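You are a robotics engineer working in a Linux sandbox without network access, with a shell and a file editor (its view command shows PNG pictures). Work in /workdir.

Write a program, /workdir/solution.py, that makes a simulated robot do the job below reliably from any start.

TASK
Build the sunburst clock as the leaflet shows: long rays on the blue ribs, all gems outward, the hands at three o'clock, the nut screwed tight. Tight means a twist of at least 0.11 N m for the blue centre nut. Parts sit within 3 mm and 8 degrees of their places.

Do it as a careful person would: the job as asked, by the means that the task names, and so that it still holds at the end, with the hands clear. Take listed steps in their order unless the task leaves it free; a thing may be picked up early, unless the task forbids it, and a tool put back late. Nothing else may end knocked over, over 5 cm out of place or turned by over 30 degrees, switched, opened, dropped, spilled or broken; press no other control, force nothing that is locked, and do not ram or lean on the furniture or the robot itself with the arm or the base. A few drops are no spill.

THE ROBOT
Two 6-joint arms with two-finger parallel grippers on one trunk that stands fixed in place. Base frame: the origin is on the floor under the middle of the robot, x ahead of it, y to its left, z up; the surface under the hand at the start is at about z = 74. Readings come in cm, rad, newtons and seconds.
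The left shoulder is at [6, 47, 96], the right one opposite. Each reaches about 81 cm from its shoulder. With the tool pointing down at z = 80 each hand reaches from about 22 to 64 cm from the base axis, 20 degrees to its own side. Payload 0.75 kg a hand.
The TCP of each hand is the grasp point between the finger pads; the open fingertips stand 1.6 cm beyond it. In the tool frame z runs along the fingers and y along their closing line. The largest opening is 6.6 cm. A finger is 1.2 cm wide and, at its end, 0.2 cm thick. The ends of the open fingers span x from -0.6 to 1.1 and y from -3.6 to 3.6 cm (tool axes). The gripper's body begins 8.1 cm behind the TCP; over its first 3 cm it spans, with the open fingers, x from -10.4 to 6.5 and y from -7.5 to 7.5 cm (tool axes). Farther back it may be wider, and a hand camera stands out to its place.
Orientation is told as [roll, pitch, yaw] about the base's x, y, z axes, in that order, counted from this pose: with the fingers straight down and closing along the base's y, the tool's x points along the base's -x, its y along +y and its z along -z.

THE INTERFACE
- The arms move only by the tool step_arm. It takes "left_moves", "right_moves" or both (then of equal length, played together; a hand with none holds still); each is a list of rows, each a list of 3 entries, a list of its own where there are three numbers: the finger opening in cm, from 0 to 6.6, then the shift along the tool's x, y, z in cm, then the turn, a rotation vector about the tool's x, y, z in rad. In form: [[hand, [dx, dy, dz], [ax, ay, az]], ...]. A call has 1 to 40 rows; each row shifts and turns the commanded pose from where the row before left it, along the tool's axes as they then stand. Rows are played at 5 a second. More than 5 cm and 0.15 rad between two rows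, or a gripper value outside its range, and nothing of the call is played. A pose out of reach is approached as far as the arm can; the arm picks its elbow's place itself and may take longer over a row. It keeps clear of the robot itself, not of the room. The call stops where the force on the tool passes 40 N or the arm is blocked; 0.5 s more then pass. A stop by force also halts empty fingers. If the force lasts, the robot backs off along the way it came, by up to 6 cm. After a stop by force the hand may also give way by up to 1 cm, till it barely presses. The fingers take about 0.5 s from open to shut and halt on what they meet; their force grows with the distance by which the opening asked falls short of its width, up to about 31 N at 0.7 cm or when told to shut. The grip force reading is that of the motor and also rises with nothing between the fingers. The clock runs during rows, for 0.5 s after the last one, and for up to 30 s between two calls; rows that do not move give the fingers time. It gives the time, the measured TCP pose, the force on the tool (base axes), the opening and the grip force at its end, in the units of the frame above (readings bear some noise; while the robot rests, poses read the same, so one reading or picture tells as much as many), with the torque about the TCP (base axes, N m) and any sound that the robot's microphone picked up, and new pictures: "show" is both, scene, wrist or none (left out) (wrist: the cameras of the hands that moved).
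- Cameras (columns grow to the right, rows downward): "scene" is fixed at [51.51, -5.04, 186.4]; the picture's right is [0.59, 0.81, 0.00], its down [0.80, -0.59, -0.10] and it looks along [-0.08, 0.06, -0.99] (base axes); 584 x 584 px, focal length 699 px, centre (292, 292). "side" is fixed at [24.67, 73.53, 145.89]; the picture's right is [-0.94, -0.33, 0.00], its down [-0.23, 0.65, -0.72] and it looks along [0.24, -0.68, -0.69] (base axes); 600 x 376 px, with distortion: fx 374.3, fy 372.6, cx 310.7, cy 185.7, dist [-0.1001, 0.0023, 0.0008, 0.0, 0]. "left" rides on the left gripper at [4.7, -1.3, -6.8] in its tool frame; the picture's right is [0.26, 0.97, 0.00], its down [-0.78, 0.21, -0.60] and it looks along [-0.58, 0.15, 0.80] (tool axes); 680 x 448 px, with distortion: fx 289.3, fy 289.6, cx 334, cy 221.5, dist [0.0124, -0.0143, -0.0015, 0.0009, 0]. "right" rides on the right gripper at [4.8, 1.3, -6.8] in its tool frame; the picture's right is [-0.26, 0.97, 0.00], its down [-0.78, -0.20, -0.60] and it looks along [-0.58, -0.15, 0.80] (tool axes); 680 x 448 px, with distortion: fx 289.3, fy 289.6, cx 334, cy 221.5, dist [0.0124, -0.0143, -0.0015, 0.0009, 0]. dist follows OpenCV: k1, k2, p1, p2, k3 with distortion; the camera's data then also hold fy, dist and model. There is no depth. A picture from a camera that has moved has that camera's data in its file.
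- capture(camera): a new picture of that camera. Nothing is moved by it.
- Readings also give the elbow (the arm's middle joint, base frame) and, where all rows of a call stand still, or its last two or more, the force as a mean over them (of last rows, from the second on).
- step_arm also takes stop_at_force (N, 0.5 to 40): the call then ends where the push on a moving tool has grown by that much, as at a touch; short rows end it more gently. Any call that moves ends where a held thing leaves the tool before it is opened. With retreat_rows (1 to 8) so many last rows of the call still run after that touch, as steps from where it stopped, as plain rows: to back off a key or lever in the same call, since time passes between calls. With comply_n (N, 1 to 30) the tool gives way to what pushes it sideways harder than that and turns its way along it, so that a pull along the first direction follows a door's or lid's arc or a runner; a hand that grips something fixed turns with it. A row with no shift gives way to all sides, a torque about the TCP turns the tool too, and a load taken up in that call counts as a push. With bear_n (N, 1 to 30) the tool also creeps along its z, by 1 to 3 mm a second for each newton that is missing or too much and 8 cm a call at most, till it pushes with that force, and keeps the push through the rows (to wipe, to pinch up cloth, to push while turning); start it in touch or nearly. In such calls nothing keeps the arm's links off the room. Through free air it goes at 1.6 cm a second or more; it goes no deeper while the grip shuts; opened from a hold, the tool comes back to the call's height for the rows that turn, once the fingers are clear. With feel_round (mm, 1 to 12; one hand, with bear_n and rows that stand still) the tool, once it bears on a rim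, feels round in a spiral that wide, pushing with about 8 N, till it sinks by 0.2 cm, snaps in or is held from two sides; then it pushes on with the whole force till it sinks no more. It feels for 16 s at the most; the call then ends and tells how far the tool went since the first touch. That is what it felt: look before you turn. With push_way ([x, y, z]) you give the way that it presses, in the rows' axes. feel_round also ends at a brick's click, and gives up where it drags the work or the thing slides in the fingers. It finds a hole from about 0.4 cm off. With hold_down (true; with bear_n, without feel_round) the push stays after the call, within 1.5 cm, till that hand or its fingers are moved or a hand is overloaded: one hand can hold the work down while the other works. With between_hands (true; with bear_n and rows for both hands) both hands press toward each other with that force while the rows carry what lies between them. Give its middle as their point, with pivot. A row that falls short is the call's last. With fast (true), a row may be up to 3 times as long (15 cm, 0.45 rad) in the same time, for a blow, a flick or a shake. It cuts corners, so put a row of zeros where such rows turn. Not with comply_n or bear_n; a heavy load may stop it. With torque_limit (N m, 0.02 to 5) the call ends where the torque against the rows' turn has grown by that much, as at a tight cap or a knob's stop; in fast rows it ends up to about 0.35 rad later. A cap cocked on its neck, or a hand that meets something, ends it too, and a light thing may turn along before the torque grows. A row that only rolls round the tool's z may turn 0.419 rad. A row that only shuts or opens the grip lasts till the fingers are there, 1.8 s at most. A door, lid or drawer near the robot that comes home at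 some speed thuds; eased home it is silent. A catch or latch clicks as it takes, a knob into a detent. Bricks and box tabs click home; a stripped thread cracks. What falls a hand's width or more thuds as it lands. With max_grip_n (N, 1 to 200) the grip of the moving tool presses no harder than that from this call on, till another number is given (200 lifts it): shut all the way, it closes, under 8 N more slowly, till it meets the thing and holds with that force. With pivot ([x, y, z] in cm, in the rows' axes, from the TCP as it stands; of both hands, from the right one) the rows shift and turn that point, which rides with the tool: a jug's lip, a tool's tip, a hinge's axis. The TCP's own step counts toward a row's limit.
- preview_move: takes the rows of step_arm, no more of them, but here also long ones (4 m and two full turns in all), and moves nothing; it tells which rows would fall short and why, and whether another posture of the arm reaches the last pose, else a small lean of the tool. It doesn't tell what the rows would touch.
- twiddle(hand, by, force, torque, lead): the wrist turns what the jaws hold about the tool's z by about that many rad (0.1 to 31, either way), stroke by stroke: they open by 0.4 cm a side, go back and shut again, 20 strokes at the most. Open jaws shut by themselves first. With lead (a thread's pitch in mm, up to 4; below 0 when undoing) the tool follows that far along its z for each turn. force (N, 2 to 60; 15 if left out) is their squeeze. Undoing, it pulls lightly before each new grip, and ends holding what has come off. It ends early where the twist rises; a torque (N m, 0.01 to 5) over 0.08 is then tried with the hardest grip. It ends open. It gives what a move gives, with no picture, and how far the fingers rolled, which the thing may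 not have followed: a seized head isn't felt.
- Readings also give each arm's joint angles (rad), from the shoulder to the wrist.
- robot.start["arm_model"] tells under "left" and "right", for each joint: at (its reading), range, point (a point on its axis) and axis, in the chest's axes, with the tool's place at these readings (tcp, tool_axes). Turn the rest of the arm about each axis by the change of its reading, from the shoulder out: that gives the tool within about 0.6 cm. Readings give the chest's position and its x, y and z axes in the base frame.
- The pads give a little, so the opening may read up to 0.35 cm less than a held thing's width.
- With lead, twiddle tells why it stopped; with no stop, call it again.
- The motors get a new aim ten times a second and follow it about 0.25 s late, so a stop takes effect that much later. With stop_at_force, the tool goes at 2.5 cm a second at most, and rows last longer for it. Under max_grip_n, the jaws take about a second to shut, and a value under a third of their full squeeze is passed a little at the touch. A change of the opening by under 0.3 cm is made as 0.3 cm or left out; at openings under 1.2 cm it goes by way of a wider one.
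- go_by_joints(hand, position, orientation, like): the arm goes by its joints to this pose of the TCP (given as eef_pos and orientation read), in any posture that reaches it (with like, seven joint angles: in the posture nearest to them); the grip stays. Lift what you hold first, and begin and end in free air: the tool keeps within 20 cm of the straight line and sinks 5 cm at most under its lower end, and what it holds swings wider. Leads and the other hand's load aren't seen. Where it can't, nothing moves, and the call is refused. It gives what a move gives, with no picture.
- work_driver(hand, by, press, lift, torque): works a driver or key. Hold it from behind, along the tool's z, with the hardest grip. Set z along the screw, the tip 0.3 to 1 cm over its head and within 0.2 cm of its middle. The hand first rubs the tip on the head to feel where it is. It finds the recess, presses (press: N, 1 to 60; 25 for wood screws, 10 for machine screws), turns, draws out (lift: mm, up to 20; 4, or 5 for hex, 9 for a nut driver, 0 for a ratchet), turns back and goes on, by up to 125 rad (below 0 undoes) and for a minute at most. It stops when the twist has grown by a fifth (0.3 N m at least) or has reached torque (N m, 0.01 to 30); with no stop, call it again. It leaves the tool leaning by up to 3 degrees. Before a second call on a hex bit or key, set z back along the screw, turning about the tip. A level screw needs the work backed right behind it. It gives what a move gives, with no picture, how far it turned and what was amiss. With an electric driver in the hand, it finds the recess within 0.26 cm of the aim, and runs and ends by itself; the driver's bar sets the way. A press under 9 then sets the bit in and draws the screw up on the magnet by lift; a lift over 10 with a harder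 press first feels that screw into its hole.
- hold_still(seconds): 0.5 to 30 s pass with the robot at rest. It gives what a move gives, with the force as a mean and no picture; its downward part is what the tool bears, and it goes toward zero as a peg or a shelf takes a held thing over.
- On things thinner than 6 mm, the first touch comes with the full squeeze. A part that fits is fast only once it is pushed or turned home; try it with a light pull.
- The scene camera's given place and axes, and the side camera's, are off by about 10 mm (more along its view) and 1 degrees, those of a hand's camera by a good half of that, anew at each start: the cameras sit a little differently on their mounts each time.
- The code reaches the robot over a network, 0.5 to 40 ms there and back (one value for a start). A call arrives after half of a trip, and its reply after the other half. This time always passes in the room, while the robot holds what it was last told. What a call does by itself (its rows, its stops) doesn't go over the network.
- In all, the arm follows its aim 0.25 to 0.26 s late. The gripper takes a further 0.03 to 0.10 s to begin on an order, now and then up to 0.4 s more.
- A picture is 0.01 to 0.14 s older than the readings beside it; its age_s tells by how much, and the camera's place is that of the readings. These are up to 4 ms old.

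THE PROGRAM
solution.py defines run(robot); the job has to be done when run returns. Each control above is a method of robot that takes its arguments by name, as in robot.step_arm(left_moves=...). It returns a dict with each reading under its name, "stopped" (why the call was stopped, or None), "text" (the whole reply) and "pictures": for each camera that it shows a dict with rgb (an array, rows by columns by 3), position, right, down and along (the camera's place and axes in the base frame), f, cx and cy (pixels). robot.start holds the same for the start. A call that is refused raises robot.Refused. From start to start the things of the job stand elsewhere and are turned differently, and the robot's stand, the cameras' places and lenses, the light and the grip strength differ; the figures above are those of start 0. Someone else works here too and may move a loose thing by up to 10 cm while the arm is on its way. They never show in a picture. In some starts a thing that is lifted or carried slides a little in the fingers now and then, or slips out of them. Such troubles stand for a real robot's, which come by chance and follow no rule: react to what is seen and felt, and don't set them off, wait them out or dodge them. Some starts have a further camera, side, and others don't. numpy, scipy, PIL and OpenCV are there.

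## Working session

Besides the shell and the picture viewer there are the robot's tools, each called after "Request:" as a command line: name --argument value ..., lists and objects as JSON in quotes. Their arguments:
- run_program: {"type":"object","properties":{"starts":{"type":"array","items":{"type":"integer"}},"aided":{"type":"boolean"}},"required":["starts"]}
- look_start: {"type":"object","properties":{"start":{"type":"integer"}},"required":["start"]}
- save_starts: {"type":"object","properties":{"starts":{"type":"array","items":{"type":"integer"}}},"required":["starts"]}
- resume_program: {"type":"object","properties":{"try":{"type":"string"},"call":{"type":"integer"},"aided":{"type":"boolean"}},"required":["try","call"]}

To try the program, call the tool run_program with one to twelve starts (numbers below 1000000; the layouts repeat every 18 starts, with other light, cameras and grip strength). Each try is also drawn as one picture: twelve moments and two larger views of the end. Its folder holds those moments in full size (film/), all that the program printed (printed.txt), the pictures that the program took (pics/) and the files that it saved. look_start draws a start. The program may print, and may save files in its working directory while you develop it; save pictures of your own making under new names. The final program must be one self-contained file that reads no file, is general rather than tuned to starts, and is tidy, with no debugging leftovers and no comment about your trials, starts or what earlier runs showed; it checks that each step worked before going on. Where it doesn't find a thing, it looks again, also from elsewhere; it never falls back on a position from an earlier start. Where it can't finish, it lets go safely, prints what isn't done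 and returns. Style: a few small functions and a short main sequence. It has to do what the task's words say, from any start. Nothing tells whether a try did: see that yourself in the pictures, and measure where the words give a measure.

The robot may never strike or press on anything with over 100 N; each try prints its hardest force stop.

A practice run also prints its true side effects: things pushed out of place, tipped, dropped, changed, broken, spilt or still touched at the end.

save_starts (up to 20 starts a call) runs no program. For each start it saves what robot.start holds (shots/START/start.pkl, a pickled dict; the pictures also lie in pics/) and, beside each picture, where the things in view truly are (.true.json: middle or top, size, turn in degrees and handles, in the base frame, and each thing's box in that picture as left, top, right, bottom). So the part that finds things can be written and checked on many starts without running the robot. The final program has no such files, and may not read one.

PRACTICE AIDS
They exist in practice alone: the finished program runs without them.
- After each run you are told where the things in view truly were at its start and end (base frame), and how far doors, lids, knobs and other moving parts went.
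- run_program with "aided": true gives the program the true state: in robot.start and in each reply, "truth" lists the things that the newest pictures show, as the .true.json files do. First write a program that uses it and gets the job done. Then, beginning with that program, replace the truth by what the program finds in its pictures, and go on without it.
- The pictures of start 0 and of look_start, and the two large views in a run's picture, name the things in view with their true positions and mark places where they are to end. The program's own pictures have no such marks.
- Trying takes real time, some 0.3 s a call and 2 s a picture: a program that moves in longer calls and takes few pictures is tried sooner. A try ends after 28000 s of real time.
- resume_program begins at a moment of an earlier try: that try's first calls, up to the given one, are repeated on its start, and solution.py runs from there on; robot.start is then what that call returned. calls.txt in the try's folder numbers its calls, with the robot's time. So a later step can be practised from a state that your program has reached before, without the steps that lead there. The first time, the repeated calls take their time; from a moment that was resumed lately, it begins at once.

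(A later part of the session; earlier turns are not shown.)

```bash
cd /workdir; cat src/d_job.py src/z_shim.py
```

```text
# ---------------------------------------------------------------- choosing grips

TILTS = np.radians([0, 6, -6, 12, -12, 19, -19, 26, -26, 33, -33])
HOVER = 1.8       # height over a part, or over its seat's entry, for the last look
RELAY_COST = 8
IMPOSSIBLE = 40


def grips(kind):
    """Tool poses in a part's frame, with the fingertips just above its floor, and a cost for each."""
    poses, costs = [], []
    for heading, offset, tilt in product(kind.headings, kind.offsets, TILTS):
        height = kind.floor + 0.3 + 0.35 * np.cos(tilt) + 0.5 * abs(np.sin(tilt))
        pad = pose(0 if kind is NUT else -0.33, 0, -1.25)
        poses.append(pose(offset, 0, height, 0, 0, heading) @ turn(y=tilt) @ DOWN @ pad)
        costs.append(0.3 * abs(offset + 1.5))
    return np.array(poses), np.array(costs)


def rolled(kind, at):
    """A ray may be met or seated rolled a little about its length; that gives some more reach."""
    return at @ np.array([turn(x=roll) for roll in ((0, 0.1, -0.1) if len(kind.offsets) > 1 else (0,))])


class Job:
    def __init__(self, robot):
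        self.robot, self.arms = robot, [Arm(robot, "left"), Arm(robot, "right")]
        self.loose, self.built, self.active, self.relayed = [], [], None, None

    @property
    def mat(self):
        return self.clock[2, 3] - DISK_HEIGHT

    def terrain(self, without=None):
        floor = self.mat if without is None else min(self.mat, without.pose[2, 3] + without.kind.bottom)
        return Terrain(self.clock, [p for p in self.loose + self.built if p is not without], floor)

    def costs(self, kind, at, lift, terrain):
        """What it costs to hold a part at a pose: by arm, grip and roll."""
        poses, own = grips(kind)
        tools = (rolled(kind, at) @ poses[:, None]).reshape(-1, 4, 4)
        clash = 15 * np.maximum(terrain.depth(tools, gripper_points(kind.width + 1.4)), 0)
        costs = np.array([arm.strain(tools, lift) + clash for arm in self.arms]).reshape(2, len(poses), -1)
        return costs + own[:, None] + [0, 2, 2][:costs.shape[2]]

    def pick_costs(self, part):
        return self.costs(part.kind, part.pose, HOVER, self.terrain(part))

    def seat_costs(self, kind, seat):
        return self.costs(kind, seat, kind.entry + HOVER, self.terrain())

    def free_seats(self, kind):
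        seats = [self.clock @ seat for seat in kind.seats]
        return [s for s in seats if not any(p.kind is kind and norm(p.pose - s) < 1 for p in self.built)]

    def choose(self, kind):
        """The next part of a kind and its seat, paired so that few parts have to change hands."""
        parts, seats = [p for p in self.loose if p.kind is kind], self.free_seats(kind)
        picks = np.array([self.pick_costs(part).min(-1) for part in parts])[:, None]
        puts = np.array([self.seat_costs(kind, seat).min(-1) for seat in seats])[None]
        costs = np.minimum((picks + puts).min(-1), picks.min(-1) + puts.min((-2, -1))[..., None] + RELAY_COST)
        swap = [100 * (arm is not self.active) for arm in self.arms]
        i, j = min(zip(*linear_sum_assignment(costs.min(-1))),
                   key=lambda pair: costs[pair].min() + swap[costs[pair].argmin()])
        return parts[i], seats[j]

    def route(self, part, seat):
        """How to move a part: the arm, its tool pose at the part, the grip, and where to put it."""
        kind, poses = part.kind, grips(part.kind)[0]
        pick, put = self.pick_costs(part), self.seat_costs(kind, seat)
        costs = pick.min(-1) + put.min(-1)
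        direct = costs.min() < pick.min() + put.min() + RELAY_COST
        if not direct:
            spots = self.free_spots(part)
            tools = (spots[:, None] @ poses).reshape(-1, 4, 4)
            there = np.stack([arm.strain(tools, HOVER).reshape(len(spots), -1) for arm in self.arms], 1)
            first, second = pick.min(-1) + there, put.min(-1) + there
            best = (first.min((1, 2)) + second.min((1, 2)) + 0.03 * norm(spots[:, :2, 3] - self.clock[:2, 3], axis=1)).argmin()
            costs, target = first[best], spots[best]
        side, grip = np.unravel_index(costs.argmin(), costs.shape)
        if costs.min() > IMPOSSIBLE:
            raise Stuck(f"no arm can bring the {kind.name} to its place")
        if direct:
            target = rolled(kind, seat)[put[side, grip].argmin()]
        tool = rolled(kind, np.eye(4))[pick[side, grip].argmin()] @ poses[grip]
        return self.arms[side], tool, poses[grip], target, direct

    def free_spots(self, part):
        """Poses on the mat where a part can lie with room round it."""
        terrain = self.terrain(part)
        room = np.vstack([rings((r, 0), sides=40) for r in (0.5, 1.5, 2.5, 3.5)]) * [1, 0.9, 1]
        room[:, 0] += np.sign(room[:, 0]) * (np.ptp(part.kind.shapes[0][0][:, 0]) / 2 - 2)
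        spots = pose(np.array([[self.clock[0, 3] + x, self.clock[1, 3] + y, self.mat - part.kind.bottom, 0, 0, a]
                               for x, y, a in product(np.arange(-12, 9, 2.5), np.arange(-30, 31, 3),
                                                      np.arange(0, 6.2, np.pi / 6))]))
        corners = apply(spots, np.vstack([points for points, _ in part.kind.shapes]))
        on_mat = (abs(corners[..., :2] - self.clock[:2, 3]) < (15, 42)).all((1, 2))
        return spots[on_mat & (terrain.depth(spots, room + [0, 0, part.kind.bottom + 0.3]) < 0)]

    # ------------------------------------------------------------ looking

    def scene(self):
        picture = self.robot.capture(camera="scene")["pictures"]["scene"]
        return View(picture, self.scene_shift @ camera_place(picture))

    def start(self):
        """Finds the clock body and calibrates both arms and the scene camera on it."""
        for arm in self.arms:
            arm.move(raised(arm.aimed, 5), arm.home)
        self.scene_shift = np.eye(4)
        view = self.scene()
        guess = search(view, CLOCK, (46, 0, 74 + MAT_HEIGHT + DISK_HEIGHT), (25, 35), 0.25, np.radians(np.arange(-45, 45, 3)))[0][1]
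        seen = fit([view], CLOCK, guess, (0.5, 0.5, 2, 0.005, 0.005, 0.05), 4)
        if seen.support < 0.5:
            raise Stuck("the clock body is not to be seen")
        self.clock, shots = guess, {arm: [] for arm in self.arms}
        for arm in self.arms:
            for tool in clock_views(arm, guess):
                self.travel(arm, tool, margin=3, wait=2)
                shots[arm].append((arm.joints, arm.picture()))
        self.clock = calibrate(self.arms, guess, shots)
        self.scene_shift = self.clock @ inv(seen.pose)
        self.survey(View(self.robot_scene, self.scene_shift @ view.place) if False else None, view)

    def survey(self, _=None, view=None):
        if view is None:
            self.use(None)
            view = self.scene()
        else:
            view.place = self.scene_shift @ view.place
        self.loose = find_parts(view, self.clock, self.built)

    def locate(self, arm, part, views):
        """Measures a part with the hand's camera. False if it is not where it was thought to be."""
        kind = part.kind
        if len(views) == 1:
            guesses = [m for _, m in search(views[0], kind.shapes, part.pose[:3, 3], (3, 3), 0.12)[:1]]
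        else:
            guesses = [part.pose]
        fits = []
        for guess in guesses:
            flat = pose(*guess[:2, 3], self.mat - kind.bottom, 0, 0, np.arctan2(guess[1, 0], guess[0, 0]))
            fits.append(fit(views, kind.shapes, flat, (0.3, 0.3, 0.1, 0.01, 0.01, 0.1), 6))
            fits[-1].score *= 1.06
            fits.append(fit(views, kind.shapes, guess, (0.5, 0.5, 0.6, 0.15, 0.25, 0.1), 12))
        found = max(fits, key=lambda f: f.score)
        part.pose = found.pose
        return found.support > 0.25

    # ------------------------------------------------------------ handling

    def use(self, arm):
        if self.active not in (None, arm):
            self.travel(self.active, self.active.home)
        self.active = arm

    def travel(self, arm, tool, load=(), margin=2.0, drop=0.0, **options):
        """Goes up, across and down to a tool pose, no higher than it takes to clear everything."""
        if arm is not self.active and self.active is not None:
            self.use(arm)
        self.active = arm
        start, terrain = arm.aimed, self.terrain()
        points = np.vstack([gripper_points(max(arm.opening, options.get("opening", 0))), *load])
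        level = max(start[2, 3], tool[2, 3] + drop)
        ends = [raised(m, level - m[2, 3]) for m in (start, tool)]
        path = arm.forward(arm.line(*arm.inverse(np.array(ends)), 0.7))
        extra = max(terrain.depth(path, points).max() + margin, 0)
        stops = [raised(m, extra) for m in ends]
        keep = [norm(stops[0] - start) > 0.3, norm(stops[1] - tool) > 0.3]
        return arm.move(*[m for m, k in zip(stops, keep) if k], tool, **options)

    def pick(self, part, seat):
        """Takes up a part. Returns the arm, the part's pose in its hand and the target, or None."""
        kind = part.kind
        arm, tool, _, _, _ = self.route(part, seat)
        above = part.pose @ tool
        above[:3, 3] = part.pose[:3, 3] - above[:3, :3] @ (-2.5, 0, 9)
        self.travel(arm, above, opening=OPEN, wait=2)
        views = [arm.look()]
        if not self.locate(arm, part, views):
            return None
        arm, tool, grip, target, direct = self.route(part, seat)
        self.travel(arm, raised(part.pose @ tool, HOVER), drop=2.5, opening=kind.width + 1.5, wait=2)
        if not self.locate(arm, part, views + [arm.look()]):
            return None
        lag = arm.settle(raised(part.pose @ tool, 0.7), 0.15, 3)
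        arm.move(part.pose @ tool @ lag)
        arm.grip(0)
        if abs(arm.width - kind.width) > 0.35:
            self.let_go(arm, kind)
            return None
        held = inv(grip)
        held[[0, 2], 3] = (inv(arm.tool) @ part.pose)[[0, 2], 3]
        self.loose.remove(part)
        return arm, held, target, direct

    def let_go(self, arm, kind):
        arm.grip(kind.width + 1.3)
        arm.move(raised(arm.tool, 5))

    def put(self, arm, kind, held, target, entry):
        """Carries a part to a pose and lowers it there. Returns the height that it stays short of it."""
        load = [apply(held, points) for points, _ in kind.shapes]
        self.travel(arm, raised(target @ inv(held), entry + HOVER), load, drop=2.5, wait=2)
        if arm.width < kind.width - 0.5:
            return None
        sigma = (0.3, 0.05, 0.15, 0.015, 0.06, 0.03)
        found = fit([arm.look()], kind.shapes, arm.tool @ held, sigma if len(kind.offsets) > 1 else (0.2, 0.2, 0.15, 0.03, 0.03, 0.04), 8)
        tool = target @ inv(found.pose) @ arm.tool
        for height in (entry + 1.0, entry + 0.35, *np.linspace(entry + 0.35, -0.2, int(entry / 0.8) + 2)[1:]):
            arm.glide(raised(tool, height))
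            short = arm.tool[2, 3] - tool[2, 3]
            if height < entry and short > max(height, 0) + 0.4:
                break
        return short

    def fit_next(self, kind):
        if not any(part.kind is kind for part in self.loose):
            return self.survey()
        part, seat = self.relayed or self.choose(kind)
        self.relayed = None
        taken = self.pick(part, seat)
        if taken is None:
            return self.survey()
        arm, held, target, direct = taken
        short = self.put(arm, kind, held, target, kind.entry if direct else 0)
        if kind is NUT and direct:
            raise Stuck("nut")
        self.let_go(arm, kind)
        if short is None:
            return self.survey()
        if direct:
            found = fit([arm.look()], kind.shapes, seat, (0.2, 0.2, 0.2, 0.03, 0.05, 0.05), 6)
            self.built.append(Part(kind, seat))
        else:
            self.loose.append(Part(kind, target))
            self.relayed = self.loose[-1], seat


def find_parts(view, clock, built):
    """The loose parts that a view shows."""
    candidates, found = [], []
    for kind in ORDER:
        centre = clock[:3, 3] - (0, 0, DISK_HEIGHT + kind.bottom)
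        candidates += [(score * (1.15 if kind is LONG else 1), Part(kind, m)) for score, m in search(view, kind.shapes, centre, (22, 52), 0.25)]
    for score, part in sorted(candidates, key=lambda c: -c[0]):
        others = found + built
        if sum(p.kind is part.kind for p in others) < len(part.kind.seats):
            terrain = Terrain(clock, others, 0)
            points = apply(part.pose, np.vstack([p for p, _ in part.kind.shapes]) * [0.7, 0.7, 1])
            if np.mean(terrain.depth(np.eye(4), points[:, None]) > -20) < 0.3:
                found.append(part)
    return found


def run(robot):
    job = Job(robot)
    try:
        job.start()
        for kind in ORDER:
            for _ in range(3 * len(kind.seats) + 4):
                if job.free_seats(kind):
                    job.fit_next(kind)
    except Stuck as reason:
        print("Not finished:", reason)


# ---- development shim
import pickle as _pk, time as _tm, sys as _sys, traceback as _tb
np.set_printoptions(precision=2, suppress=True, linewidth=200)
class _Log:
    def __init__(s, robot):
        s.robot, s.start, s.Refused = robot, robot.start, robot.Refused
        s.f = open('log.pkl', 'wb'); s.n = 0; s.put('start', {}, robot.start)
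    def put(s, name, kw, r):
        s.last = r if 'time' in r else s.last; r = dict(r); pics = {}
        for c, p in (r.get('pictures') or {}).items():
            p['n'] = (s.n, c); p = dict(p); p['png'] = cv2.imencode('.png', p.pop('rgb')[:, :, ::-1])[1].tobytes(); pics[c] = p
        r['pictures'] = pics
        _pk.dump(dict(n=s.n, call=name, kw=kw, reply=r, wall=_tm.time()), s.f); s.f.flush(); s.n += 1
        if name != 'start':
            extra = [l for l in r.get('text', '').split('\n') if l and not l.startswith(('left', 'right', 'chest', 'time')) and 'pics/' not in l]
            if r.get('stopped') or (extra and name != 'capture'): _say('!!', name, r.get('stopped'), extra)
    def __getattr__(s, name):
        def call(**kw):
            r = getattr(s.robot, name)(**kw); s.put(name, kw, r); return r
        return call
_L = None
def _say(*a): print(f'[{_L.n - 1} {_L.last["time"]:.0f}s]', *a, file=_T, flush=True)
def _rec(**k): _pk.dump(dict(n=_L.n - 1, **k), _F); _F.flush()
def _tw(m): t = twist(m); return np.r_[t[:3], np.degrees(t[3:])]
def _wrap(owner, name, after=None, before=None):
    old = getattr(owner, name)
    def new(*a, **k):
        if before: before(*a, **k)
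        r = old(*a, **k)
        if after: after(r, *a, **k)
        return r
    setattr(owner, name, new)
def _kindname(shapes):
    for k in globals().get('KINDS', ORDER):
        if k.shapes is shapes: return k.name
    return 'clock' if shapes is CLOCK else 'other'
def _install():
    me = type('M', (), {'__getattr__': lambda s, n: globals()[n], '__setattr__': lambda s, n, v: globals().__setitem__(n, v)})()
    _wrap(View, '__init__', lambda r, v, p, place: v.__dict__.update(n=p.get('n'), hidden=None))
    _wrap(View, 'hide', lambda r, v, sh, fr: v.__dict__.update(hidden=(sh, fr)))
    def on_fit(r, views, shapes, guess, sigma, reach):
        name = _kindname(shapes); by = _sys._getframe(2).f_code.co_name
        _rec(what='fit', by=by, name=name, views=[(v.n, v.place, v.hidden) for v in views], guess=guess, sigma=sigma, reach=reach, pose=r.pose, support=r.support, score=r.score)
        _say('   fit', by, name, len(views), f'sup {r.support:.2f} sc {r.score:.0f}', 'at', r.pose[:3, 3], 'moved', _tw(inv(guess) @ r.pose))
    _wrap(me, 'fit', on_fit)
    _wrap(me, 'adjust', lambda r, arms, *a: _say('adjust', _tw(r[0]), r[1], *[(np.degrees(x.offsets), x.mount[:3, 3]) for x in arms]))
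    _wrap(me, 'find_parts', lambda r, v, *a: (_say('parts', ' '.join(f'{p.kind.name}({p.pose[0,3]:.1f},{p.pose[1,3]:.1f},{np.degrees(np.arctan2(p.pose[1,0],p.pose[0,0])):.0f})' for p in r))))
    def on_glide(r, arm, tool, **k):
        e = arm.tool @ inv(tool); _say('   glide', arm.side, tool[:3, 3], 'err mm', 10 * (arm.tool[:3, 3] - tool[:3, 3]), 'deg', _tw(e)[3:], 'lag', 10 * (arm.tool[:3, 3] - arm.aimed[:3, 3]), 'F', arm.reply[arm.side + '_wrist_force'])
    _wrap(Arm, 'glide', on_glide)
    _wrap(Arm, 'grip', lambda r, arm, o: _say('   grip', o, arm.width, arm.tool[:3, 3]))
    _wrap(Job, 'route', lambda r, job, part, seat: _say('route', part.kind.name, part.pose[:3, 3], r[0].side, 'grip', r[2][:3, 3], 'tilt %.0f' % np.degrees(np.arccos(-r[2][2, 2])), 'to', r[3][:3, 3], r[4]))
    _wrap(Job, 'put', lambda r, job, arm, kind, *a: _say('put', kind.name, r))
    def on_next(job, kind):
        _rec(what='state', clock=job.clock, arms=[(a.offsets, a.mount, a.aim, a.opening) for a in job.arms], active=job.active and job.active.side, shift=job.scene_shift,
             loose=[(p.kind.name, p.pose) for p in job.loose], built=[(p.kind.name, p.pose) for p in job.built])
    _wrap(Job, 'fit_next', before=on_next)
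_run = run
def run(robot):
    global _L, _T, _F
    _T, _F = open('trace.txt', 'w'), open('fits.pkl', 'wb'); _L = _Log(robot); _install(); t = _tm.process_time()
    try: _run(_L)
    except Exception: _tb.print_exc(file=_T); _T.flush(); raise
    print('cpu', round(_tm.process_time() - t), 'sim', _L.last['time'], 'calls', _L.n)
```

```bash
cd /workdir; cat dev/sim.py; cat dev/fv.py; ls runs runs/009_start17 | head -60
```

```text
"""crude kinematic stand-in: python3 sim.py START [event...]"""
import sys,os,time; sys.path.insert(0,'/workdir/dev')
from t1 import truth,pickle,np,cv2
import runpy,types
G=types.SimpleNamespace(**runpy.run_path('/workdir/src/main.py')); globals().update({k:v for k,v in vars(G).items() if k[0]!='_'})
NAME={'long ray':LONG,'short ray':SHORT,'clock dial':DIAL,'hour hand':HOUR,'minute hand':MINUTE,'blue centre nut':NUT}
class Fake:
    class Refused(Exception): pass
    def __init__(s,n,events):
        s.start=pickle.load(open(f'/workdir/shots/{n}/start.pkl','rb')); s.arms={k:Arm(s,k) for k in ('left','right')}; T=truth(n); s.t=0; s.ev=events; s.picks=0
        mh=[t for t in T if t['name']=='minute hand'][0]['centre']; s.clock=pose(mh[0]-.6,mh[1]+37.2,77.3); s.parts=[]; s.rng=np.random.default_rng(n)
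        for t in T:
            k=NAME[t['name']]; p=Part(k,pose(*t['centre'][:2],75-k.bottom,0,0,np.radians(t['yaw']+90))@pose({HOUR:-1.25,MINUTE:-2.15}.get(k,0))); s.parts.append(p)
            if t['tilt']==90: p.pose=raised(p.pose,.07)@turn(x=np.pi/2)
        for a in s.arms.values(): a.offsets=s.rng.normal(size=6)*OFFSET_SIGMA*.6; a.cmd=a.forward(a.joints); a.cam=a.mount; a.mount=a.mount@pose(s.rng.normal(size=6)*MOUNT_SIGMA*.6); a.held=None
    def reply(s,stopped=None):
        r=dict(time=s.t,stopped=stopped,text='',pictures={})
        for k,a in s.arms.items():
            m=a.forward(a.joints); r[k+'_eef_pos']=m[:3,3].tolist(); r[k+'_orientation']=Rotation.from_matrix((m@DOWN)[:3,:3]).as_euler('xyz').tolist(); r[k+'_opening']=a.width; r[k+'_wrist_force']=[0,0,0]; r[k+'_ft_torque']=[0,0,0]
        return r
    def drop(s,p):
        for seat in p.kind.seats:
            e=twist(inv(s.clock@seat)@p.pose)
            if norm(e[:2])<.25 and abs(e[2])<1 and (abs(e[5])<.1 or p.kind is NUT): p.pose=s.clock@seat@turn(z=e[5]*(p.kind is NUT)); return
        k=round(np.arctan2(p.pose[2,1],p.pose[2,2])/(np.pi/2)); z=78.1 if norm(p.pose[:2,3]-s.clock[:2,3])<10 else 75
        p.pose=pose(*p.pose[:2,3],z-p.kind.bottom+.07*(k%2),0,0,np.arctan2(p.pose[1,0],p.pose[0,0]))@turn(x=k*np.pi/2)
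    def step_arm(s,left_moves=None,right_moves=None,**kw):
        for k,rows in (('left',left_moves),('right',right_moves)):
            a=s.arms[k]
            for o,d,w in rows or []:
                assert norm(d)<=5 and (norm(w)<=.15 or norm(w[:2])==0 and abs(w[2])<=.419) and 0<=o<=6.6 and len(rows)<=40,(o,d,w)
                a.cmd=a.cmd@pose(*d,*w); q=a.inverse(a.cmd,99); assert norm(a.wrist(a.cmd))<60.55 and abs(q[5])<3.05 and abs(q[5]-a.joints[5])<1,(a.wrist(a.cmd),q); s.t+=.2
                if norm(d)+norm(w)>0: q=a.inverse(a.cmd@pose(s.rng.normal(size=6)*([.04]*3+[.002]*3)),99); a.joints=np.clip(a.joints,q+1e-3*np.array([-3,-6,-9,-1,0,-3]),q+1e-3*np.array([3,27,-4,5,12,3]))
                if a.held:
                    p,h=a.held; p.pose=a.tool@h
                    if o>p.kind.width: a.held=None; s.drop(p)
                    elif f'slip{s.picks}' in s.ev and p.pose[2,3]>79.5: s.ev.remove(f'slip{s.picks}'); a.held=None; s.drop(p); a.width=0; return s.reply('left the tool')
                    elif f'slide{s.picks}' in s.ev and p.pose[2,3]>79: s.ev.remove(f'slide{s.picks}'); a.held=(p,pose(.5,0,.2,0,.15)@h)
                elif o<a.width:
                    for p in s.parts:
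                        h=inv(a.tool)@p.pose
                        if o<p.kind.width<a.width and abs(h[1,3])<.7 and abs(h[0,3])<3 and abs(h[2,3]-1.3)<2:
                            h[1,3]=0; a.held=(p,h); s.picks+=1
                            if p.kind in (LONG,SHORT):
                                R=h[:3,:3]; j=abs(R[1]).argmax(); y=np.array([0,np.sign(R[1,j]),0]); h[:3,:3]=Rotation.align_vectors([y],[R[:,j]])[0].as_matrix()@R
                a.width=a.held[0].kind.width-.1 if a.held else o
        s.t+=.5; return s.reply()
    def twiddle(s,hand,**kw):
        a=s.arms[hand]
        if a.held: s.drop(a.held[0]); a.held=None
        a.width=3.2; return {**s.reply(),'text':'the twist rose'}
    def capture(s,camera):
        p=dict(s.start['pictures'][camera]); p.pop('dist',0); p['fy']=p['f']; im=np.zeros_like(p['rgb'])+np.uint8([215,165,100]); a=s.arms.get(camera); place=camera_place(p)
        if a:
            place=a.tool@a.mount; m=a.forward(a.joints)@a.cam; p.update(position=m[:3,3],right=m[:3,0],down=m[:3,1],along=m[:3,2])
            if f'move{s.picks}' in s.ev:
                s.ev.remove(f'move{s.picks}'); q=min(s.parts,key=lambda q:norm(q.pose[:3,3]-a.tool[:3,3])); q.pose=pose(-3,4)@q.pose
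        v=View(p,place); big=cv2.resize(im,None,fx=2,fy=2)
        def paint(pts,fr,c):
            w=apply(fr,pts); w=w[apply(inv(place),w)[:,2]>.5]
            if len(w)>2: fill(big,v.project(w)*2+.5,c)
        paint(box(np.linspace(-16,16,9),np.linspace(-45,45,19),[-2.3]),s.clock,(170,80,85))
        for pts,c in CLOCK: paint(pts,s.clock,{GREY:(55,55,58),BRIGHT:(235,235,235),BLUE:(60,120,230),None:(120,90,20)}[c])
        for q in sorted(s.parts,key=lambda q:q.pose[2,3]):
            sh=q.kind.shapes
            if q.pose[2,2]<.3 and q.kind in (LONG,SHORT): sh=[sh[-1],(sh[0][0],PALE)]
            for pts,c in sh: paint(pts,q.pose,{GREY:(190,160,160),PALE:(240,240,240),DARK:(30,30,30) if q.kind is not DIAL else (150,140,130),BLUE:(30,100,220),PINK:(240,50,140),None:(200,200,200)}[c])
        if a:
            for pts,c in finger_shapes(a.width): paint(pts,a.tool,(35,32,32))
        p['rgb']=np.clip(cv2.resize(big,None,fx=.5,fy=.5,interpolation=cv2.INTER_AREA)+s.rng.normal(size=im.shape)*3,0,255).astype(np.uint8)
        return dict(text='',stopped=None,pictures={camera:p})
if __name__=='__main__':
    os.makedirs(f'/tmp/sim{sys.argv[1]}',exist_ok=True); os.chdir(f'/tmp/sim{sys.argv[1]}'); f=Fake(int(sys.argv[1]),sys.argv[2:])
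    try: runpy.run_path('/workdir/solution.py')['run'](f)
    finally: print('seated',sum(any(norm((p.pose-f.clock@t)[:3,3])<.01 for t in p.kind.seats) for p in f.parts),'picks',f.picks)
"""python3 fv.py RUN cols scale w h sel...   sel: n (call number; best fit there) or by=name filter"""
import sys; sys.path.insert(0,'/workdir/dev')
from t1 import *
def loadall(path):
    out=[]; f=open(path,'rb')
    while True:
        try: out.append(pickle.load(f))
        except EOFError: return out
SH={k.name:k.shapes for k in globals().get('KINDS',ORDER)}; SH['clock']=CLOCK
class Run:
    def __init__(s,run):
        run=run if '/' in run else '/workdir/runs/'+run
        s.log=base.load(run); s.recs=loadall(run+'/fits.pkl'); s.fits=[r for r in s.recs if r['what']=='fit' and r['name'] in SH and r['views'][-1][0]]
    def view(s,n,place,hidden):
        v=View(pic(s.log[n[0]]['reply']['pictures'][n[1]]),place)
        return v.hide(*hidden) if hidden else v
    def views(s,f): return [s.view(*v) for v in f['views']]
def montage(ims,cols,name='m'):
    while len(ims)%cols: ims.append(np.zeros_like(ims[0]))
    cv2.imwrite(f'/workdir/pics/{name}.png',np.vstack([np.hstack(ims[i:i+cols]) for i in range(0,len(ims),cols)]))
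if __name__=='__main__':
    cols,sc,w,h=int(sys.argv[1]),float(sys.argv[2]),int(sys.argv[3]),int(sys.argv[4]); ims=[]
    for a in sys.argv[5:]:
        if '_start' in a: r=Run(a); continue
        if a.isdigit(): F=[max([f for f in r.fits if f['n']==int(a)],key=lambda f:f['score'])]
        else: F=[f for f in r.fits if all(k in f['by']+' '+f['name'] for k in a.split(','))]
        for f in F: ims.append(overlay(r.views(f)[-1],SH[f['name']],f['pose'],sc,(w,h),f"{f['n']} {f['by']} {f['support']:.2f}",gamma=1))
    montage(ims,cols)
runs:
002_start0
003_start7
004_start0
005_start0
005_start12
005_start3
005_start4
006_start3
007_start3
008_start0
008_start17
009_start0
009_start17
010_start0
010_start17
011_start17
012_start17

runs/009_start17:
calls.txt
film
film.png
fits.pkl
log.pkl
pics
printed.txt
solution.py
trace.txt
```

View /workdir/start0/pics/000_side.png

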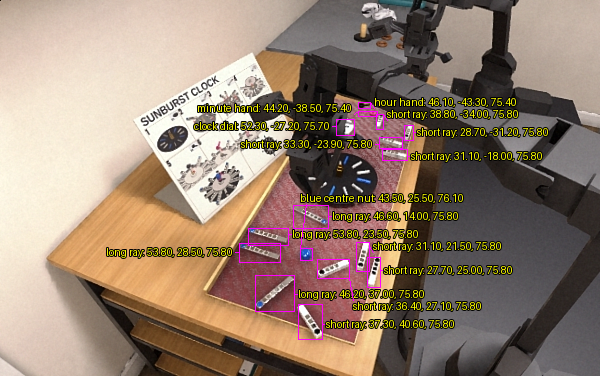

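```bash
cd /workdir; sed -n 1,400p runs/009_start17/trace.txt | cut -c1-210 | awk 'NR>30 && NR<110'; cat dev/t1.py | head -40; cat runs/009_start17/calls.txt | head -20
```

```text
[32 56s]    fit calibrate clock 1 sup 0.80 sc 827 at [43.8  -1.05 77.25] moved [-0.04  0.03  0.06 -0.53 -0.03 -0.09]
[32 56s]    fit calibrate clock 1 sup 0.76 sc 811 at [43.82 -1.07 77.22] moved [-0.02  0.01  0.03 -0.78 -0.15 -0.2 ]
[32 56s] adjust [43.82 -1.06 77.17  0.    0.    0.08] [4.23 1.27 1.68 1.27 2.38 0.87 0.45 1.67 0.81 1.08 1.58 2.61 1.44 2.81 2.77 3.6  0.59 1.26] (array([ 0.93, -0.16,  0.23, -0.83,  0.33, -1.2 ]), array([ 5.56
[32 56s] parts nut(44.6,30.4,15) minute hand(42.6,-38.1,0) hour hand(51.6,-43.8,-75) long ray(54.1,16.4,90) long ray(50.8,40.4,55) long ray(54.1,23.9,0) dial(53.8,-24.3,-80) long ray(54.1,28.7,0) short ray(31.6
[32 56s] route long ray [54.07 16.44 75.45] left grip [0.33 0.   1.32] tilt 0 to [43.81  8.04 77.75] True
[35 74s]    fit locate long ray 1 sup 0.87 sc 351 at [53.85 16.93 75.41] moved [ 0.   -0.02 -0.04 -0.16  0.07 -0.63]
[35 74s]    fit locate long ray 1 sup 0.89 sc 333 at [53.87 16.96 75.34] moved [ 0.04 -0.04 -0.11 -1.97 -0.17 -0.65]
[35 74s] route long ray [53.85 16.93 75.41] left grip [-0.67  0.    1.32] tilt 0 to [43.81  8.04 77.75] True
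[37 76s]    fit locate long ray 2 sup 0.84 sc 767 at [53.84 16.9  75.48] moved [-0.02  0.01  0.03  0.07  0.38  0.13]
[37 76s]    fit locate long ray 2 sup 0.85 sc 773 at [53.84 16.88 75.52] moved [-0.04  0.01  0.1   0.85  1.37  0.17]
[38 77s]    glide left [53.84 16.24 77.5 ] err mm [-0.06  0.74 -0.52] deg [ 0.19 -0.25 -0.06] lag [2.84 0.74 3.81] F [2.1, -2.3, 2.8]
[39 78s]    glide left [53.84 16.24 76.8 ] err mm [-1.03 -0.17 -0.8 ] deg [ 0.03 -0.01 -0.11] lag [1.82 0.59 3.  ] F [-0.4, -0.1, 2.4]
[40 80s]    grip 0 1.2 [53.71 16.22 76.7 ]
[42 82s]    fit put long ray 1 sup 0.62 sc 280 at [43.72  7.89 80.8 ] moved [-0.13  0.06  0.21 -0.36  0.29  0.24]
[43 83s]    glide left [43.87  7.47 80.56] err mm [ 0.79 -1.08  1.05] deg [-0.28 -0.38  0.18] lag [ 0.48 -1.37  3.49] F [1.3, -1.6, 2.5]
[44 84s]    glide left [43.87  7.47 79.91] err mm [-1.05  1.59 -2.42] deg [0.54 0.34 0.19] lag [-0.56  0.2   1.07] F [-7.0, 6.6, 1.3]
[45 85s]    glide left [43.87  7.47 79.24] err mm [ 1.91 -1.26  2.11] deg [-0.17 -0.34 -0.32] lag [ 1.35 -1.05  3.17] F [-0.7, -0.4, 2.1]
[46 86s]    glide left [43.87  7.47 78.56] err mm [ 2.02 -1.36  7.97] deg [-0.51 -0.33 -0.31] lag [ 3.4  -2.4  11.13] F [0.1, 0.3, 11.0]
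[46 86s] put long ray 0.5968582349220952
[47 88s]    grip 2.6 2.6 [44.08  7.32 79.38]
[49 89s]    fit fit_next long ray 1 sup 0.87 sc 433 at [43.76  8.   77.83] moved [-0.04  0.05  0.08 -0.47  2.07 -0.24]
[49 89s] route long ray [50.82 40.44 75.45] left grip [-0.67  0.    1.32] tilt 0 to [34.72 -1.07 77.75] True
[51 92s]    fit locate long ray 1 sup 0.81 sc 290 at [50.6  40.73 75.45] moved [ 0.05  0.01 -0.    0.02 -0.    1.7 ]
[51 92s]    fit locate long ray 1 sup 0.82 sc 281 at [50.62 40.77 75.38] moved [ 0.1   0.02 -0.07 -0.17 -0.55  1.65]
[51 92s] route long ray [50.6  40.73 75.45] left grip [-0.67  0.    1.32] tilt 0 to [34.72 -1.07 77.75] True
[53 94s]    fit locate long ray 2 sup 0.80 sc 737 at [50.55 40.68 75.51] moved [-0.07  0.02  0.06 -0.05  0.27  0.18]
[53 94s]    fit locate long ray 2 sup 0.80 sc 733 at [50.54 40.67 75.53] moved [-0.08  0.02  0.08  0.39  0.35  0.09]
[54 96s]    glide left [50.19 40.12 77.54] err mm [-0.94  0.7  -0.92] deg [-0.28  0.43 -0.4 ] lag [-0.69 -1.32  1.99] F [-1.8, -0.2, 2.6]
[55 97s]    glide left [50.19 40.12 76.84] err mm [-0.46  1.74 -0.52] deg [0.06 0.41 0.3 ] lag [-1.15  0.4   1.46] F [-3.3, 0.1, 2.0]
[56 98s]    grip 0 1.2 [50.17 40.24 76.73]
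[58 105s]    fit put long ray 1 sup 0.55 sc 317 at [35.31 -1.12 80.88] moved [-0.17  0.04  0.18 -0.33  0.78 -0.25]
[59 106s]    glide left [35.15 -1.02 80.58] err mm [ 0.64 -1.12 -1.22] deg [ 0.02  0.11 -0.34] lag [ 4.91 -1.28  2.25] F [1.2, -2.0, 2.7]
[60 108s]    glide left [35.15 -1.02 79.93] err mm [-1.39  1.88 -3.91] deg [0.14 0.1  0.26] lag [ 3.52  0.63 -1.66] F [4.2, -7.3, 3.5]
[61 108s]    glide left [35.15 -1.02 79.26] err mm [-0.36 -0.21  2.53] deg [-0.03 -0.01  0.14] lag [3.17 0.4  0.88] F [-5.8, 9.8, 3.6]
[62 109s]    glide left [35.15 -1.02 78.58] err mm [ 0.27 -0.9   2.59] deg [-0.15 -0.07 -0.25] lag [ 3.44 -0.51  3.47] F [-4.8, 6.2, 6.9]
[62 109s] put long ray 0.058635182128398355
[63 111s]    grip 2.6 2.6 [35.13 -1.17 78.78]
[65 112s]    fit fit_next long ray 1 sup 0.78 sc 473 at [34.71 -1.12 77.8 ] moved [ 0.01  0.05  0.05 -0.95  1.64  0.09]
[65 112s] route long ray [54.07 23.94 75.45] left grip [-2.84  0.    1.23] tilt 26 to [ 43.83 -10.16  77.75] True
[67 115s]    fit locate long ray 1 sup 0.75 sc 361 at [53.82 24.02 75.41] moved [-0.01  0.08 -0.04  0.14  0.01  0.03]
[67 115s]    fit locate long ray 1 sup 0.77 sc 364 at [53.83 24.02 75.39] moved [ 0.    0.08 -0.06  0.28  3.61 -0.26]
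[67 115s] route long ray [53.82 24.02 75.41] left grip [-2.84  0.    1.23] tilt 26 to [ 43.83 -10.16  77.75] True
[69 117s]    fit locate long ray 2 sup 0.79 sc 901 at [53.82 23.99 75.5 ] moved [ 0.   -0.03  0.05 -0.01  0.31  0.  ]
[69 117s]    fit locate long ray 2 sup 0.80 sc 901 at [53.82 24.   75.56] moved [ 0.   -0.02  0.14  0.33  1.29 -0.01]
[70 118s]    glide left [50.99 23.99 77.45] err mm [-2.68  1.1  -2.  ] deg [ 0.37  0.59 -0.37] lag [-1.63  2.56  2.6 ] F [-4.9, 1.8, 2.9]
[71 119s]    glide left [50.99 23.99 76.75] err mm [ 1.2  -0.89 -0.28] deg [0.01 0.08 0.04] lag [-0.47  1.67  2.28] F [-4.7, 2.3, 2.9]
[72 121s]    grip 0 1.2 [51.19 23.82 76.73]
[75 130s]    fit put long ray 1 sup 0.81 sc 411 at [ 43.97 -10.32  80.61] moved [ 0.12 -0.04  0.13  0.29  2.72 -0.33]
[76 131s]    glide left [43.85 -7.35 80.5 ] err mm [ -4.16   0.4  -10.99] deg [ 0.04  0.85 -0.33] lag [-2.49 -0.09 -9.37] F [7.8, -10.2, 1.8]
[77 132s]    glide left [43.85 -7.35 79.85] err mm [-3.06  0.33 -4.33] deg [ 0.26  0.29 -0.26] lag [ -5.41   0.22 -13.74] F [7.0, -9.2, -0.9]
[78 133s]    glide left [43.85 -7.35 79.17] err mm [4.64 1.04 6.49] deg [-0.38 -0.5   0.36] lag [-0.71  1.17 -7.28] F [4.7, -5.4, -0.2]
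[78 133s] put long ray 1.1238401551326405
[79 134s]    grip 2.6 2.6 [44.38 -7.21 79.91]
[81 136s]    fit fit_next long ray 1 sup 0.38 sc 177 at [ 44.41 -10.18  77.58] moved [ 0.03  0.57 -0.17 -0.13  1.   -5.72]
[81 136s] route long ray [54.07 28.69 75.45] left grip [-2.84  0.    1.23] tilt 26 to [52.92 -1.04 77.75] True
[83 144s]    fit locate long ray 1 sup 0.75 sc 301 at [53.8  29.01 75.44] moved [ 0.09 -0.05 -0.01 -0.07  0.05 -1.04]
[83 144s]    fit locate long ray 1 sup 0.75 sc 303 at [53.82 29.   75.36] moved [ 0.11 -0.05 -0.09 -0.14  4.82 -1.14]
[83 144s] route long ray [53.8  29.01 75.44] left grip [-2.84  0.    1.23] tilt 26 to [52.92 -1.04 77.75] True
[85 146s]    fit locate long ray 2 sup 0.77 sc 807 at [53.77 28.98 75.51] moved [-0.03 -0.03  0.06  0.05  0.14  0.24]
[85 146s]    fit locate long ray 2 sup 0.75 sc 806 at [53.76 28.96 75.54] moved [-0.03 -0.05  0.1  -1.24  0.78  0.23]
[86 147s]    glide left [50.92 29.01 77.45] err mm [-0.39  2.4   0.57] deg [ 0.01 -0.27  0.15] lag [4.21 0.49 7.66] F [1.1, -0.1, 3.1]
[87 148s]    glide left [50.92 29.01 76.75] err mm [-2.46  1.68 -1.58] deg [ 0.05  0.41 -0.02] lag [1.79 2.16 6.06] F [-4.3, 3.2, 5.2]
[88 150s]    grip 0 1.2 [50.8  29.17 76.58]
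[90 153s]    fit put long ray 1 sup 0.86 sc 406 at [53.1  -1.13 80.31] moved [ 0.14 -0.05  0.13  0.14  3.23 -0.39]
[91 154s]    glide left [49.75 -1.02 80.3 ] err mm [ 2.8   4.23 -9.95] deg [0.59 0.27 0.42] lag [  3.34   3.85 -11.44] F [8.2, -12.1, 0.2]
[92 155s]    glide left [49.75 -1.02 79.65] err mm [ 1.92  3.74 -3.36] deg [ 0.64 -0.02  0.34] lag [  5.34   7.45 -14.83] F [7.5, -11.2, -1.4]
[93 156s]    glide left [49.75 -1.02 78.97] err mm [-2.18 -1.19  1.2 ] deg [ 0.19 -0.02 -0.42] lag [  3.2    6.06 -13.71] F [4.2, -5.5, -1.4]
[94 157s]    glide left [49.75 -1.02 78.3 ] err mm [-1.66 -1.66  7.65] deg [-0.41 -0.12 -0.52] lag [ 1.49  4.38 -6.08] F [4.4, -7.4, 3.6]
[94 157s] put long ray 0.565407145165878
[95 158s]    grip 2.6 2.6 [49.57 -1.21 79.04]
[97 159s]    fit fit_next long ray 1 sup 0.34 sc 244 at [53.09 -1.47 77.73] moved [ 0.17 -0.42 -0.02 -0.98  2.72  4.12]
[97 159s] route short ray [31.57 40.94 75.45] left grip [-1.33  0.    1.32] tilt 0 to [39.89  5.74 77.75] True
[99 167s]    fit locate short ray 1 sup 0.96 sc 266 at [31.08 41.08 75.54] moved [-0.01 -0.02  0.09 -0.08  0.1  -0.09]
[99 167s]    fit locate short ray 1 sup 0.98 sc 280 at [31.06 40.92 75.86] moved [ 0.14  0.03  0.41  0.19 -1.76  0.07]
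[99 167s] route short ray [31.08 41.08 75.54] left grip [-1.33  0.    1.32] tilt 0 to [39.89  5.74 77.75] True
[101 169s]    fit locate short ray 2 sup 0.86 sc 800 at [31.06 41.04 75.67] moved [ 0.04  0.    0.22 -0.03 -0.4   0.  ]
[101 169s]    fit locate short ray 2 sup 0.90 sc 829 at [31.05 41.03 75.74] moved [ 0.06  0.    0.2  -1.49 -0.76 -0.07]
[102 170s]    glide left [31.63 42.26 77.68] err mm [ 0.19 -0.76  0.57] deg [ 0.   -0.04 -0.17] lag [ 4.02 -1.39  2.82] F [0.6, -0.1, 3.3]
[103 171s]    glide left [31.63 42.26 76.98] err mm [-0.5 -0.4  0.6] deg [ 0.02 -0.04 -0.22] lag [ 3.52 -1.78  3.41] F [0.7, -0.5, 2.8]
import sys,time,json,glob; sys.path.insert(0,'/workdir/dev')
import base, ba, pickle
exec(''.join(open(f'/workdir/src/{f}.py').read() for f in ('a_geom','b_vision','c_arm')))
class R: pass
def pic(p): return {**p,'rgb':base.img(p)[...,::-1]} if 'png' in p else p
def start(r): return {**r,'pictures':{k:pic(p) for k,p in r['pictures'].items()}}
def truth(s):
    th={}
    for f in sorted(glob.glob(f'/workdir/shots/{s%18}/pics/*.true.json')):
        for t in json.load(open(f))['things']: th[(t['name'],tuple(t['centre']))]=t
    return list(th.values())
NAME={'long ray':LONG,'short ray':SHORT,'clock dial':DIAL,'hour hand':HOUR,'minute hand':MINUTE,'blue centre nut':NUT}
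if __name__=='__main__':
  for s in (0,3,4,12):
    log=base.load(f'/workdir/runs/005_start{s}'); rb=R(); rb.start=start(log[0]['reply'])
    for side in ('left','right'):
        a=Arm(rb,side); print(a.links,a.joints,rb.start[side+'_joint angles'],twist(a.forward(a.joints))[:3],rb.start[side+'_eef_pos'])
    p=pic(log[3]['reply']['pictures']['scene']); v=View(p,camera_place(p)); t=time.time()
    c=search(v,CLOCK,(46,0,77.3),(25,35),.25,np.radians(np.arange(-45,45,3))); print(time.time()-t,[(round(a,2),twist(b)[[0,1,5]]) for a,b in c[:3]])
    f=fit([v],CLOCK,c[0][1],(.5,.5,2,.02,.02,.05),4); print(twist(f.pose),f.support,time.time()-t)
    for kind in ORDER:
        t=time.time(); c=search(v,kind.shapes,(c[0][1][0,3]*0+f.pose[0,3],f.pose[1,3],75-kind.bottom),(26,56),.25); T=[x for x in truth(s) if NAME[x['name']]==kind]
        out=[]
        for sc,m in c[:len(T)+4]:
            d=min(T,key=lambda x:norm(m[:2,3]-x['centre'][:2])); out.append(f"{sc:.2f}/{norm(m[:2,3]-d['centre'][:2]):.1f}/{(np.degrees(twist(m)[5])-d['yaw']+90)%360-180:.0f}")
        print(kind.name,round(time.time()-t,1),' '.join(out))
def overlay(v,shapes,frame,sc=1,crop=None,text='',gamma=.7):
    im=(255*(np.clip(v.image[...,2::-1],0,255)/255)**gamma).astype(np.uint8); im[...,1][v.image[...,3]<.5]+=np.minimum(30,255-im[...,1][v.image[...,3]<.5])
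    im=cv2.resize(im,None,fx=sc,fy=sc,interpolation=cv2.INTER_CUBIC); o=Outline(v,shapes,frame,4)
    for s,k in zip(o.spots,o.on_edge()): cv2.circle(im,tuple(np.clip(np.round(((s+.5)*sc-.5)*16),-1e5,1e5).astype(int).tolist()),14,(0,200,0) if k else (0,0,255),-1,shift=4)
    if crop:
        H,W=v.image.shape[:2]; c=np.clip(np.round(v.project(frame[None,:3,3])[0]),[crop[0]//2,crop[1]//2],[W-crop[0]//2,H-crop[1]//2]).astype(int); im=im[int((c[1]-crop[1]//2)*sc):int((c[1]+crop[1]//2)*sc),int((c[0]-crop[0]//2)*sc):int((c[0]+crop[0]//2)*sc)].copy()
    cv2.putText(im,text,(3,13),0,.45,(0,255,255),1); return im
1 3.4 s step_arm
2 7.9 s step_arm
3 8.0 s capture
4 14.9 s step_arm
5 14.9 s capture
6 17.1 s step_arm
7 17.1 s capture
8 19.8 s step_arm
9 19.9 s capture
10 22.4 s step_arm
11 22.4 s capture
12 25.0 s step_arm
13 25.0 s capture
14 27.8 s step_arm
15 27.8 s capture
16 30.0 s step_arm
17 30.0 s capture
18 35.1 s step_arm
19 40.5 s step_arm
20 40.5 s capture
```

```bash
cd /workdir/dev; python3 fv.py 4 1.0 420 330 009_start17 put,dial put,hour put,minute put,nut locate,nut 2>&1 | tail -3; python3 -c "
import cv2; print(cv2.imread('/workdir/pics/m.png').shape)"
```

```text
(990, 1680, 3)
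```

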